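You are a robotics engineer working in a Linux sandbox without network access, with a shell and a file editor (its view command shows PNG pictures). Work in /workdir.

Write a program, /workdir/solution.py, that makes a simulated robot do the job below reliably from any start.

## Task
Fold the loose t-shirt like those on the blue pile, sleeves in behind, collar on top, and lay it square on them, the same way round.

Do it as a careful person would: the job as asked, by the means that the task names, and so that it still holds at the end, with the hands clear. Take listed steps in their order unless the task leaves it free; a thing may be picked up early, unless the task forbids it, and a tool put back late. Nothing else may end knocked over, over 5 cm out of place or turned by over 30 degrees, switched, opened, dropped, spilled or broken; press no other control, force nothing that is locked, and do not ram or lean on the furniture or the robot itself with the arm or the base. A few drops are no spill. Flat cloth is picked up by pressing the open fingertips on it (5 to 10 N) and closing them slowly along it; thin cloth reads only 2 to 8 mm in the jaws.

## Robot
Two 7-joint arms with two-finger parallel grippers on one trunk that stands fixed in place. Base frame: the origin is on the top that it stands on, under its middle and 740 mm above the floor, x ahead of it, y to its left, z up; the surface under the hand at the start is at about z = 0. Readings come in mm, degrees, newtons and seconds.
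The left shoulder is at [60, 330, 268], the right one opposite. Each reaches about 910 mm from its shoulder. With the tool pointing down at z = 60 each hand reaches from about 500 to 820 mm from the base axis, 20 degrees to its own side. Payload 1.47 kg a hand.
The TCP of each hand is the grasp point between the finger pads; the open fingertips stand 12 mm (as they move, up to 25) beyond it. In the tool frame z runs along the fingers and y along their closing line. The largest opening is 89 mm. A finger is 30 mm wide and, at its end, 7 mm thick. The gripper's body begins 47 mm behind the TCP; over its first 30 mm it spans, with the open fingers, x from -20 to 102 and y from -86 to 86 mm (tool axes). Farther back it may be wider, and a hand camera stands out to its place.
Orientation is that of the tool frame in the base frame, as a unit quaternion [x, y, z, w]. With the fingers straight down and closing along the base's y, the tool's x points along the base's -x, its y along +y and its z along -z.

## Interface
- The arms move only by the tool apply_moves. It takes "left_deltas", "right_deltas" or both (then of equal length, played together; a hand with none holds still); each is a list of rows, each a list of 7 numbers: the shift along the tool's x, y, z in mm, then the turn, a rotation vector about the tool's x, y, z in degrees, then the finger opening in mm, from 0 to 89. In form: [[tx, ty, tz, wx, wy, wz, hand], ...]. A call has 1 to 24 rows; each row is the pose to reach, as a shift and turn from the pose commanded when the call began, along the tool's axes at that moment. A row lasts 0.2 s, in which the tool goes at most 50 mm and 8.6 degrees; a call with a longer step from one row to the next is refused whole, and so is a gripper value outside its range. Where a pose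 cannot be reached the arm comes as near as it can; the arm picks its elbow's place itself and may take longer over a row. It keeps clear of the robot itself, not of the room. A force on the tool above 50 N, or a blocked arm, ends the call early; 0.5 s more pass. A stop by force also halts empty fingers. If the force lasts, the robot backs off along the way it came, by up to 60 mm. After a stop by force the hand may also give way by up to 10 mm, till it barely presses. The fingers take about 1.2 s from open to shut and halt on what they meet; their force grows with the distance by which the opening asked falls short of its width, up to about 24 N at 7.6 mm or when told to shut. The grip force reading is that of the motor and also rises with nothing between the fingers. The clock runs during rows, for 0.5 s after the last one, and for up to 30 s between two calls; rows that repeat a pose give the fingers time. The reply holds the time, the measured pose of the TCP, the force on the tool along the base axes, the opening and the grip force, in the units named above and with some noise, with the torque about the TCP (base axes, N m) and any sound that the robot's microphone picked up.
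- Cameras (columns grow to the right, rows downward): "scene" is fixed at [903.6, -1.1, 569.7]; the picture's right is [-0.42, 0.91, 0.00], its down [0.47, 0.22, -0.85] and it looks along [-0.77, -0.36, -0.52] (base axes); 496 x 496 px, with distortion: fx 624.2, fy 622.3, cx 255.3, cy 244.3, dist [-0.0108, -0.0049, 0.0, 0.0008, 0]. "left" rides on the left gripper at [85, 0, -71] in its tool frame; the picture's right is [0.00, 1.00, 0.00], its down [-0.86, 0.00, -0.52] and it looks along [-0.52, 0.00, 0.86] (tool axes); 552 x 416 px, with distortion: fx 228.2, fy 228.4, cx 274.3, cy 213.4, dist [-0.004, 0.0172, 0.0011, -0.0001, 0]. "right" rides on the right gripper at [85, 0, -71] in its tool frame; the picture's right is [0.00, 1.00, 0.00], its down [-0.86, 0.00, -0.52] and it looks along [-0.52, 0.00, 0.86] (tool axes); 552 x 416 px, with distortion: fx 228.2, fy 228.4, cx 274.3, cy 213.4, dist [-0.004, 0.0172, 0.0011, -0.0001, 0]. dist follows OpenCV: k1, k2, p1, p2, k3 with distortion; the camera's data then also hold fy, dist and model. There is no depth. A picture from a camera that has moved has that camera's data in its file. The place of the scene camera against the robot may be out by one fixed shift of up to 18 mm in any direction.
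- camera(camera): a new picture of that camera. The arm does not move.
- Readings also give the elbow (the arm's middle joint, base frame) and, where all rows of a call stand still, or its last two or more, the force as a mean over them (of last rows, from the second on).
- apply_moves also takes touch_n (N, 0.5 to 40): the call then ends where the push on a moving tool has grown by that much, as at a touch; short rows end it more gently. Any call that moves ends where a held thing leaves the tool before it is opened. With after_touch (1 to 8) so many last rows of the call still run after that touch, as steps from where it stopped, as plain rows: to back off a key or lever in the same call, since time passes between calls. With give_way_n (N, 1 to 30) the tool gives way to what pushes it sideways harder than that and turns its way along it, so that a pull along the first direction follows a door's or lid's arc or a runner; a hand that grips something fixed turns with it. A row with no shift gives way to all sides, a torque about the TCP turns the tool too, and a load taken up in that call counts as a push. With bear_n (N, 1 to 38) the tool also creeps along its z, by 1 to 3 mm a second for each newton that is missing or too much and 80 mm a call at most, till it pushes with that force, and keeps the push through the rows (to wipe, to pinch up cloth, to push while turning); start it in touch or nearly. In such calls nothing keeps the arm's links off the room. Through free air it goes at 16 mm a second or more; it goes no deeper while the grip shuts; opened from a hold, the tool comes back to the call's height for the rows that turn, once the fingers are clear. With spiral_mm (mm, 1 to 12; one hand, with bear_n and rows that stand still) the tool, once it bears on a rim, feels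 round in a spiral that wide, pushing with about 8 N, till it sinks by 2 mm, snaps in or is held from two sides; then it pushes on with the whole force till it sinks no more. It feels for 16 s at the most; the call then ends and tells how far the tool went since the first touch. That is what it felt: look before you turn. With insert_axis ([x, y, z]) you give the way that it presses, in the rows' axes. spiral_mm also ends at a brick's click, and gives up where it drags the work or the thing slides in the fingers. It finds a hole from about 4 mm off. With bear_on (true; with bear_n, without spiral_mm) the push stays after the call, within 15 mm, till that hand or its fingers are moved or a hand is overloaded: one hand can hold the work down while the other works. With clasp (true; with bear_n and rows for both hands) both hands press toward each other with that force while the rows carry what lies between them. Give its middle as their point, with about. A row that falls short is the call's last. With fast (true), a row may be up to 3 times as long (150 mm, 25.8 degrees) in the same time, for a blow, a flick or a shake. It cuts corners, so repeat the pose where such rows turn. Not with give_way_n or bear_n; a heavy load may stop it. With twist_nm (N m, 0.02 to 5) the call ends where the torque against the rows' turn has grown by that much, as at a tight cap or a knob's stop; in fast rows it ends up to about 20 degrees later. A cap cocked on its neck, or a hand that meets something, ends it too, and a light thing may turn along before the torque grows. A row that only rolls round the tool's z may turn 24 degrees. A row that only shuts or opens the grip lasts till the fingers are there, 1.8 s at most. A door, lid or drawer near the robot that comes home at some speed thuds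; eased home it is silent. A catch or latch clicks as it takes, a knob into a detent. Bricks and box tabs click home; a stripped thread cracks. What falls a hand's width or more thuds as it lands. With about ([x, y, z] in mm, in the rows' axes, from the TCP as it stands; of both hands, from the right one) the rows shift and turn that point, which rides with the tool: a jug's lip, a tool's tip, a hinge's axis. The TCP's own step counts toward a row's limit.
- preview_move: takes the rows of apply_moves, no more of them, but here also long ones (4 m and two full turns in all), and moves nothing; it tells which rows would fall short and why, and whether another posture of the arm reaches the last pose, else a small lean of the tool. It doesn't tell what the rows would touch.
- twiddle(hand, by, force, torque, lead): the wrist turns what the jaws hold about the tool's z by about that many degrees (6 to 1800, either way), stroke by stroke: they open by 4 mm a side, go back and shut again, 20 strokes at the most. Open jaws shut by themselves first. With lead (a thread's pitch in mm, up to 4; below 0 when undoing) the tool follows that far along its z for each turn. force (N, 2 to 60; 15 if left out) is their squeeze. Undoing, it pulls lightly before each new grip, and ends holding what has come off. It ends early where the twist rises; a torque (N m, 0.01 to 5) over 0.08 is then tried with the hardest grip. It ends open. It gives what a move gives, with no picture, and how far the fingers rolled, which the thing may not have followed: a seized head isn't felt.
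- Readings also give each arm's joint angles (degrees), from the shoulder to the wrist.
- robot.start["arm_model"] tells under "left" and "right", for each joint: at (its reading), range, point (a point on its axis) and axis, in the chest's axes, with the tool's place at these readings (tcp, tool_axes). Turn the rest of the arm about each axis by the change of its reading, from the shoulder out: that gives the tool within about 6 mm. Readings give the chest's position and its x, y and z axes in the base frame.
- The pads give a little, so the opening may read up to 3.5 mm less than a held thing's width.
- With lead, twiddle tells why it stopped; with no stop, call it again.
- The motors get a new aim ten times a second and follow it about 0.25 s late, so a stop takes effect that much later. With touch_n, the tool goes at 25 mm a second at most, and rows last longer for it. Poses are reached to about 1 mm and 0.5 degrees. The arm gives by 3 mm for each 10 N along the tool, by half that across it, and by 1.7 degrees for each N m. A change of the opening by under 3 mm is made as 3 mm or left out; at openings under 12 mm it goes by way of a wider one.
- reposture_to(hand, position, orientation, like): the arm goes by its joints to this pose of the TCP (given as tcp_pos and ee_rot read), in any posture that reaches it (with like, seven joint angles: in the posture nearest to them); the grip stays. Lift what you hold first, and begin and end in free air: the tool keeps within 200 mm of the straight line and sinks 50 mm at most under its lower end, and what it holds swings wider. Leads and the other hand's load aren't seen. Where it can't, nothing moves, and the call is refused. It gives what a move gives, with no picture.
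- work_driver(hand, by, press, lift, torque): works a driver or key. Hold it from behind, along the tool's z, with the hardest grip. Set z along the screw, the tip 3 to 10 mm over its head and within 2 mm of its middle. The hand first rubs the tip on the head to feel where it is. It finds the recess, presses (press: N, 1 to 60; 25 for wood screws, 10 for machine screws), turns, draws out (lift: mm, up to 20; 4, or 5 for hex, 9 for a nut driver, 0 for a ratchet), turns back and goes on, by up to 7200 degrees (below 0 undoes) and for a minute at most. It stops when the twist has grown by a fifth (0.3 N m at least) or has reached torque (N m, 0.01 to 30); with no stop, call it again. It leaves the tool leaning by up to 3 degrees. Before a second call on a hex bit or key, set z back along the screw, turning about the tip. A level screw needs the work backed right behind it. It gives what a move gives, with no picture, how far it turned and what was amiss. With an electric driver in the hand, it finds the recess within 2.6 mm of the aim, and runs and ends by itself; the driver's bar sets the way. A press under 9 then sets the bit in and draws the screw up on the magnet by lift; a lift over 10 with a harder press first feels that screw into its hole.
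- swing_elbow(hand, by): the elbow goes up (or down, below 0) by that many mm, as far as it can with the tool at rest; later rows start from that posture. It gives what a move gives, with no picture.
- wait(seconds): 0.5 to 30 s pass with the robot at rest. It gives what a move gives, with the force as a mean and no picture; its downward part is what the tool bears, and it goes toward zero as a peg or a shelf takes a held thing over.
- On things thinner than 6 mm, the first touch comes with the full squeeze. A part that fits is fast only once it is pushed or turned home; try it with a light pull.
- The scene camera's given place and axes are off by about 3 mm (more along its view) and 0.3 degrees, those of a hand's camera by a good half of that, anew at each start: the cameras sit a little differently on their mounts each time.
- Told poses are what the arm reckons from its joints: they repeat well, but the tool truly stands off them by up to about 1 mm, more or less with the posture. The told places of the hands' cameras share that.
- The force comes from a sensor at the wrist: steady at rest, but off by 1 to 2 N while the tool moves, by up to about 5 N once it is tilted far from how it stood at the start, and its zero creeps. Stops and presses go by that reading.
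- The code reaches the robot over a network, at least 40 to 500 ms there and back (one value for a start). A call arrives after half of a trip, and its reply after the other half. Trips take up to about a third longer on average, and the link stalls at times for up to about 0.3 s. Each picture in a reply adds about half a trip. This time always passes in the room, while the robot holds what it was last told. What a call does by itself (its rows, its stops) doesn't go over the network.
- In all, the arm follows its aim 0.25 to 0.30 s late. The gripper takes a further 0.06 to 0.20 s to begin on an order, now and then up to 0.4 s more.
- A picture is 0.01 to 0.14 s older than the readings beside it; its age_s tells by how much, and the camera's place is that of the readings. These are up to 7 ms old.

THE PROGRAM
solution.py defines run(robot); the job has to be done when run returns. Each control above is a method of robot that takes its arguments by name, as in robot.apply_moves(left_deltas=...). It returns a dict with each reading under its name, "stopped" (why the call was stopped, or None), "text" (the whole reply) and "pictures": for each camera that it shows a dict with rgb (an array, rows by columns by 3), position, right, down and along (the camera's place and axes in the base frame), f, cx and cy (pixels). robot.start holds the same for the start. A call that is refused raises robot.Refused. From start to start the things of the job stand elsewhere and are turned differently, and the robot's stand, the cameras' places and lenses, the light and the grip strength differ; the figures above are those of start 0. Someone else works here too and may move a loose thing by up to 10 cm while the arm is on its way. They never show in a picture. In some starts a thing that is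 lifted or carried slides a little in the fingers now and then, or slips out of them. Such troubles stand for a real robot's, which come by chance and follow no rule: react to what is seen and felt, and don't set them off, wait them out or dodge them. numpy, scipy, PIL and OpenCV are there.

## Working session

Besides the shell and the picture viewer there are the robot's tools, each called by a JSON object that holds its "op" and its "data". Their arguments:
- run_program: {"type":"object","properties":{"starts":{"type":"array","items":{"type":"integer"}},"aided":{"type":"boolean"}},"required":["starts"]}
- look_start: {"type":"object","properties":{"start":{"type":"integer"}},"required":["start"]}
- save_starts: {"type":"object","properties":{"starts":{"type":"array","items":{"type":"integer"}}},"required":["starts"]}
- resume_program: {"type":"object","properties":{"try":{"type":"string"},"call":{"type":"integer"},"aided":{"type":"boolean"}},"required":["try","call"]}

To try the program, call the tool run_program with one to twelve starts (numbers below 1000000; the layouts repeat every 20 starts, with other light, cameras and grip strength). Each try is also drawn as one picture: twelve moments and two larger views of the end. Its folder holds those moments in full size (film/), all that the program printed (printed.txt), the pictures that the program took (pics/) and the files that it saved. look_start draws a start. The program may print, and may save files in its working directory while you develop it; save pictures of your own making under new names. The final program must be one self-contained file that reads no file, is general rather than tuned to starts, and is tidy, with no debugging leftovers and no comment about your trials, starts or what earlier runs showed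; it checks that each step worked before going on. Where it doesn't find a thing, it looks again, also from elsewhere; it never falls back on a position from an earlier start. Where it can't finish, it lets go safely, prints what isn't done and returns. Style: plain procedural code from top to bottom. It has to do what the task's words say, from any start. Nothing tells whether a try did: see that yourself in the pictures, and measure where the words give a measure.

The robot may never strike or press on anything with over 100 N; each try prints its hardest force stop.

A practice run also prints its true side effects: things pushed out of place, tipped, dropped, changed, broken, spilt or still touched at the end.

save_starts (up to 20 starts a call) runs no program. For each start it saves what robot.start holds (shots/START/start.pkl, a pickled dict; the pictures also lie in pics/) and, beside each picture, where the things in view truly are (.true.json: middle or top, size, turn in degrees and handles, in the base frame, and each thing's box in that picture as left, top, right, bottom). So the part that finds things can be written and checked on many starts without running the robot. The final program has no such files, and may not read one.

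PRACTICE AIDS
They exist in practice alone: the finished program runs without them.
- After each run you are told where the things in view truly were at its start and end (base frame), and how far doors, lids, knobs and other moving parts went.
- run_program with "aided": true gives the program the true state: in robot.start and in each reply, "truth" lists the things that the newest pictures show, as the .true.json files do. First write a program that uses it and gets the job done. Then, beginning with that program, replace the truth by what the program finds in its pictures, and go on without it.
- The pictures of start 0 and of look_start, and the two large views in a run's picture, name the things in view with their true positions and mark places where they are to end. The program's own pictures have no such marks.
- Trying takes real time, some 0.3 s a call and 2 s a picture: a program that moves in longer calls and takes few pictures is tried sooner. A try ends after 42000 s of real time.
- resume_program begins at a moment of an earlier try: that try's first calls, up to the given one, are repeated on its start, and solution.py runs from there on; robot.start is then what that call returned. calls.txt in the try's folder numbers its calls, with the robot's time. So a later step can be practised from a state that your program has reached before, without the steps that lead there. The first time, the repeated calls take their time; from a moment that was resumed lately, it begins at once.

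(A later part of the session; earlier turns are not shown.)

View /workdir/dev/v.png

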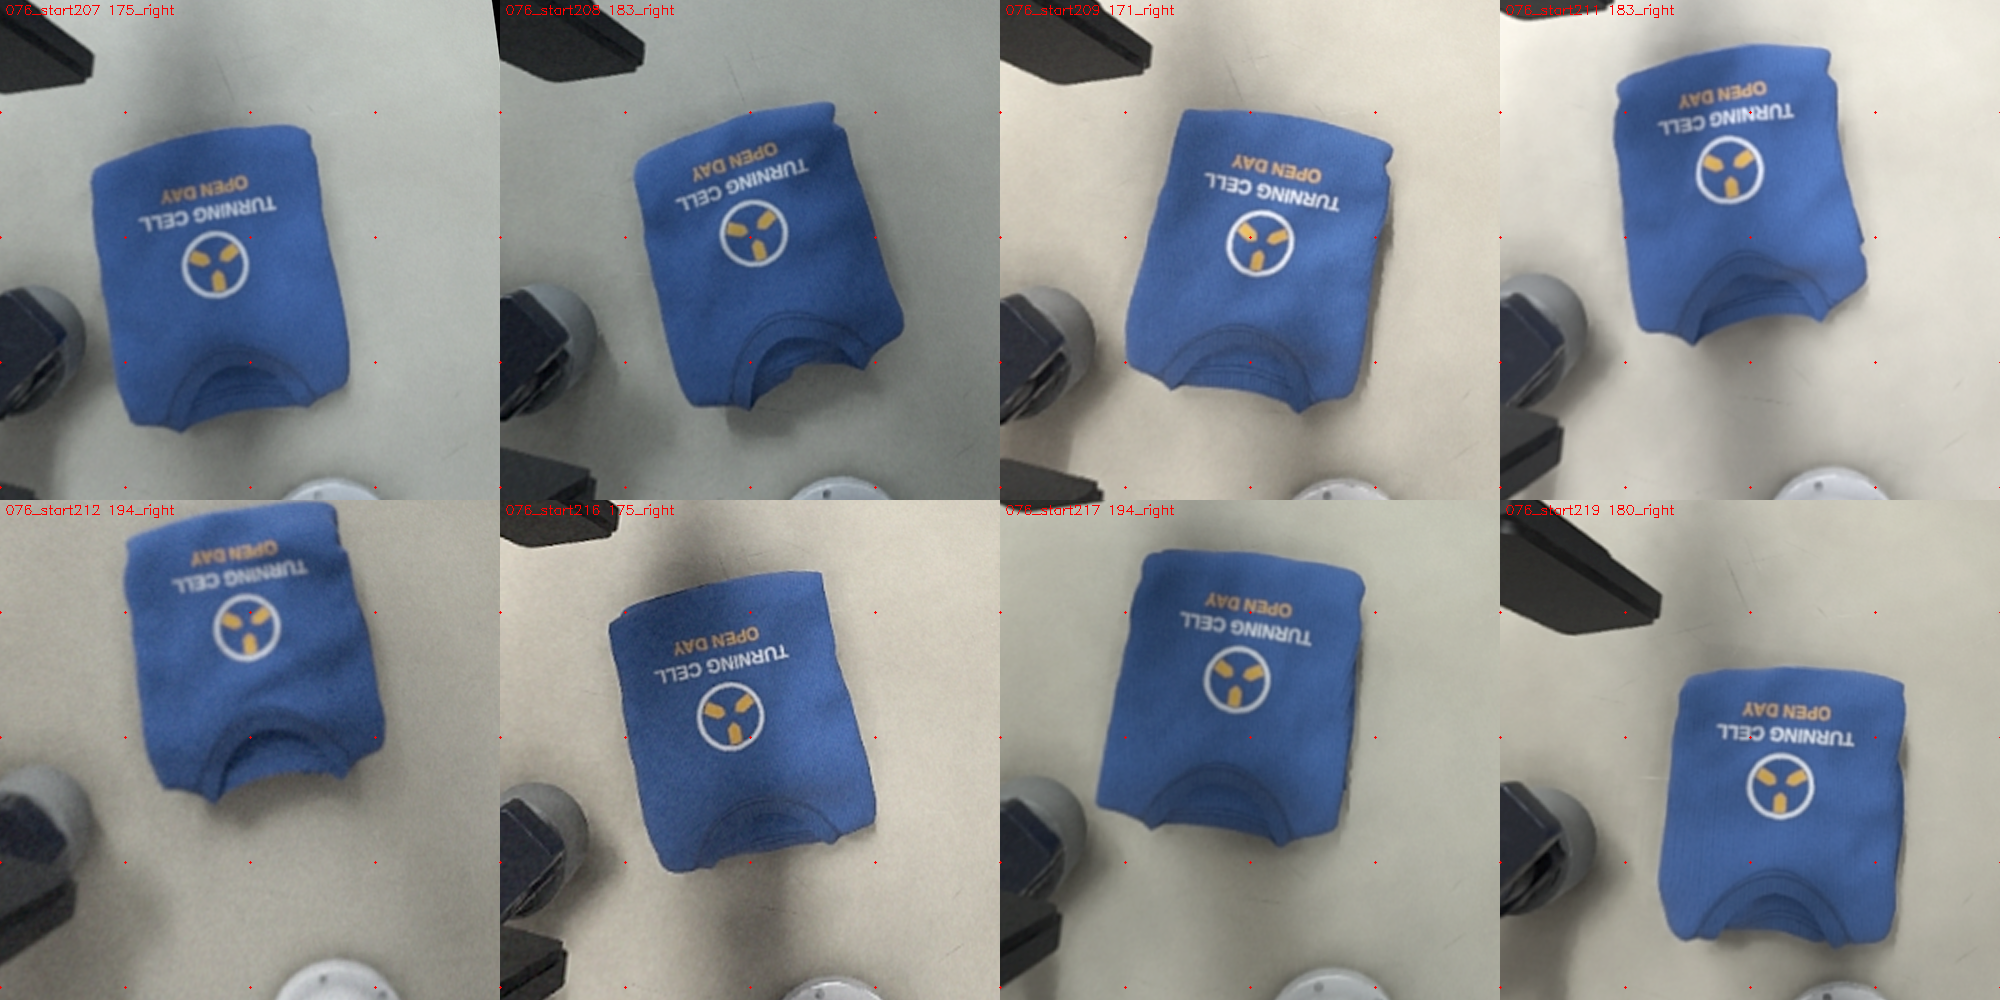

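View /workdir/runs/076_start212/film.png

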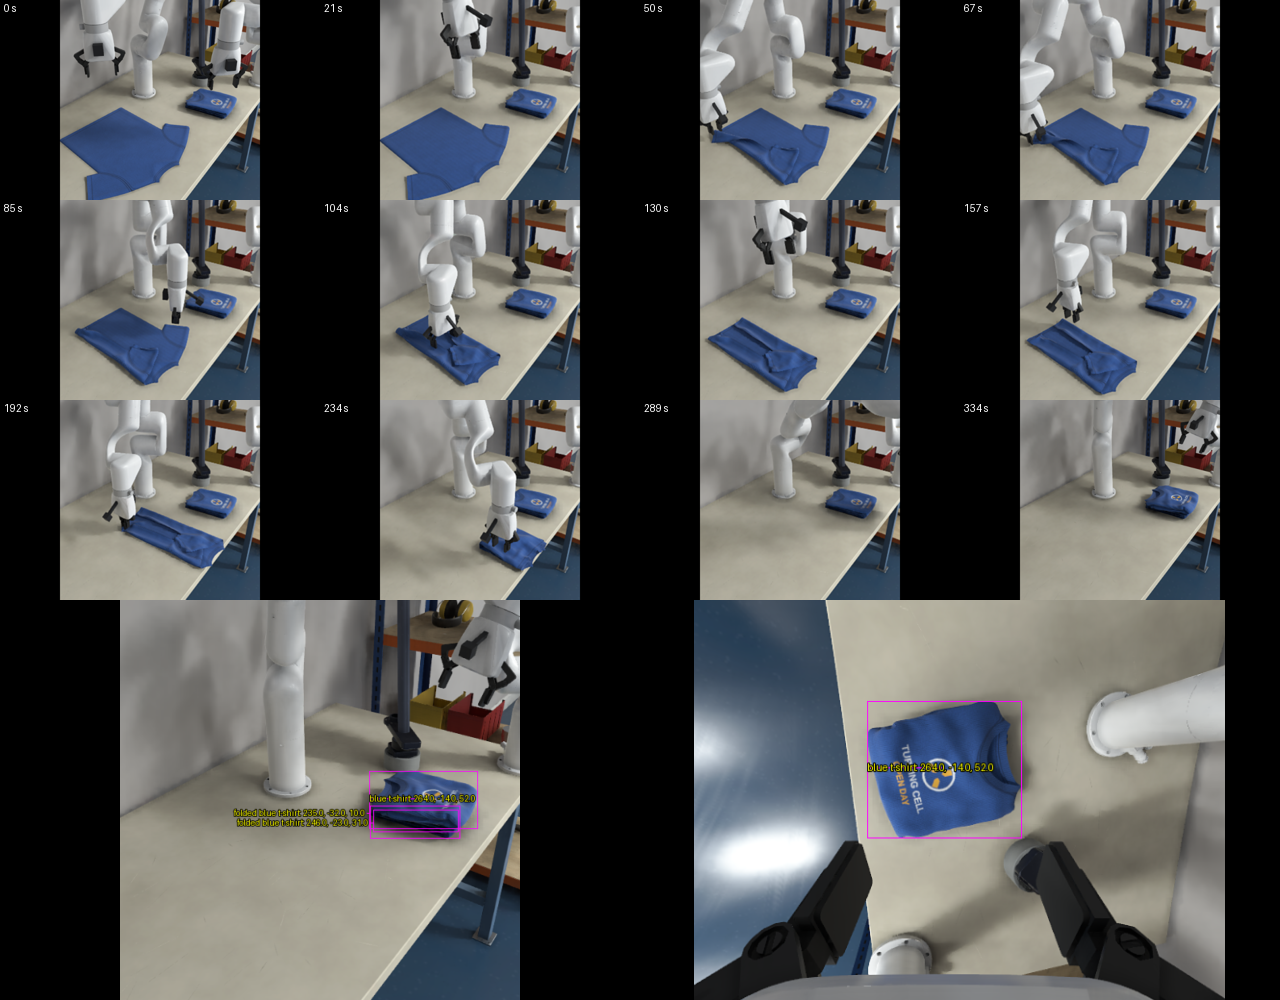

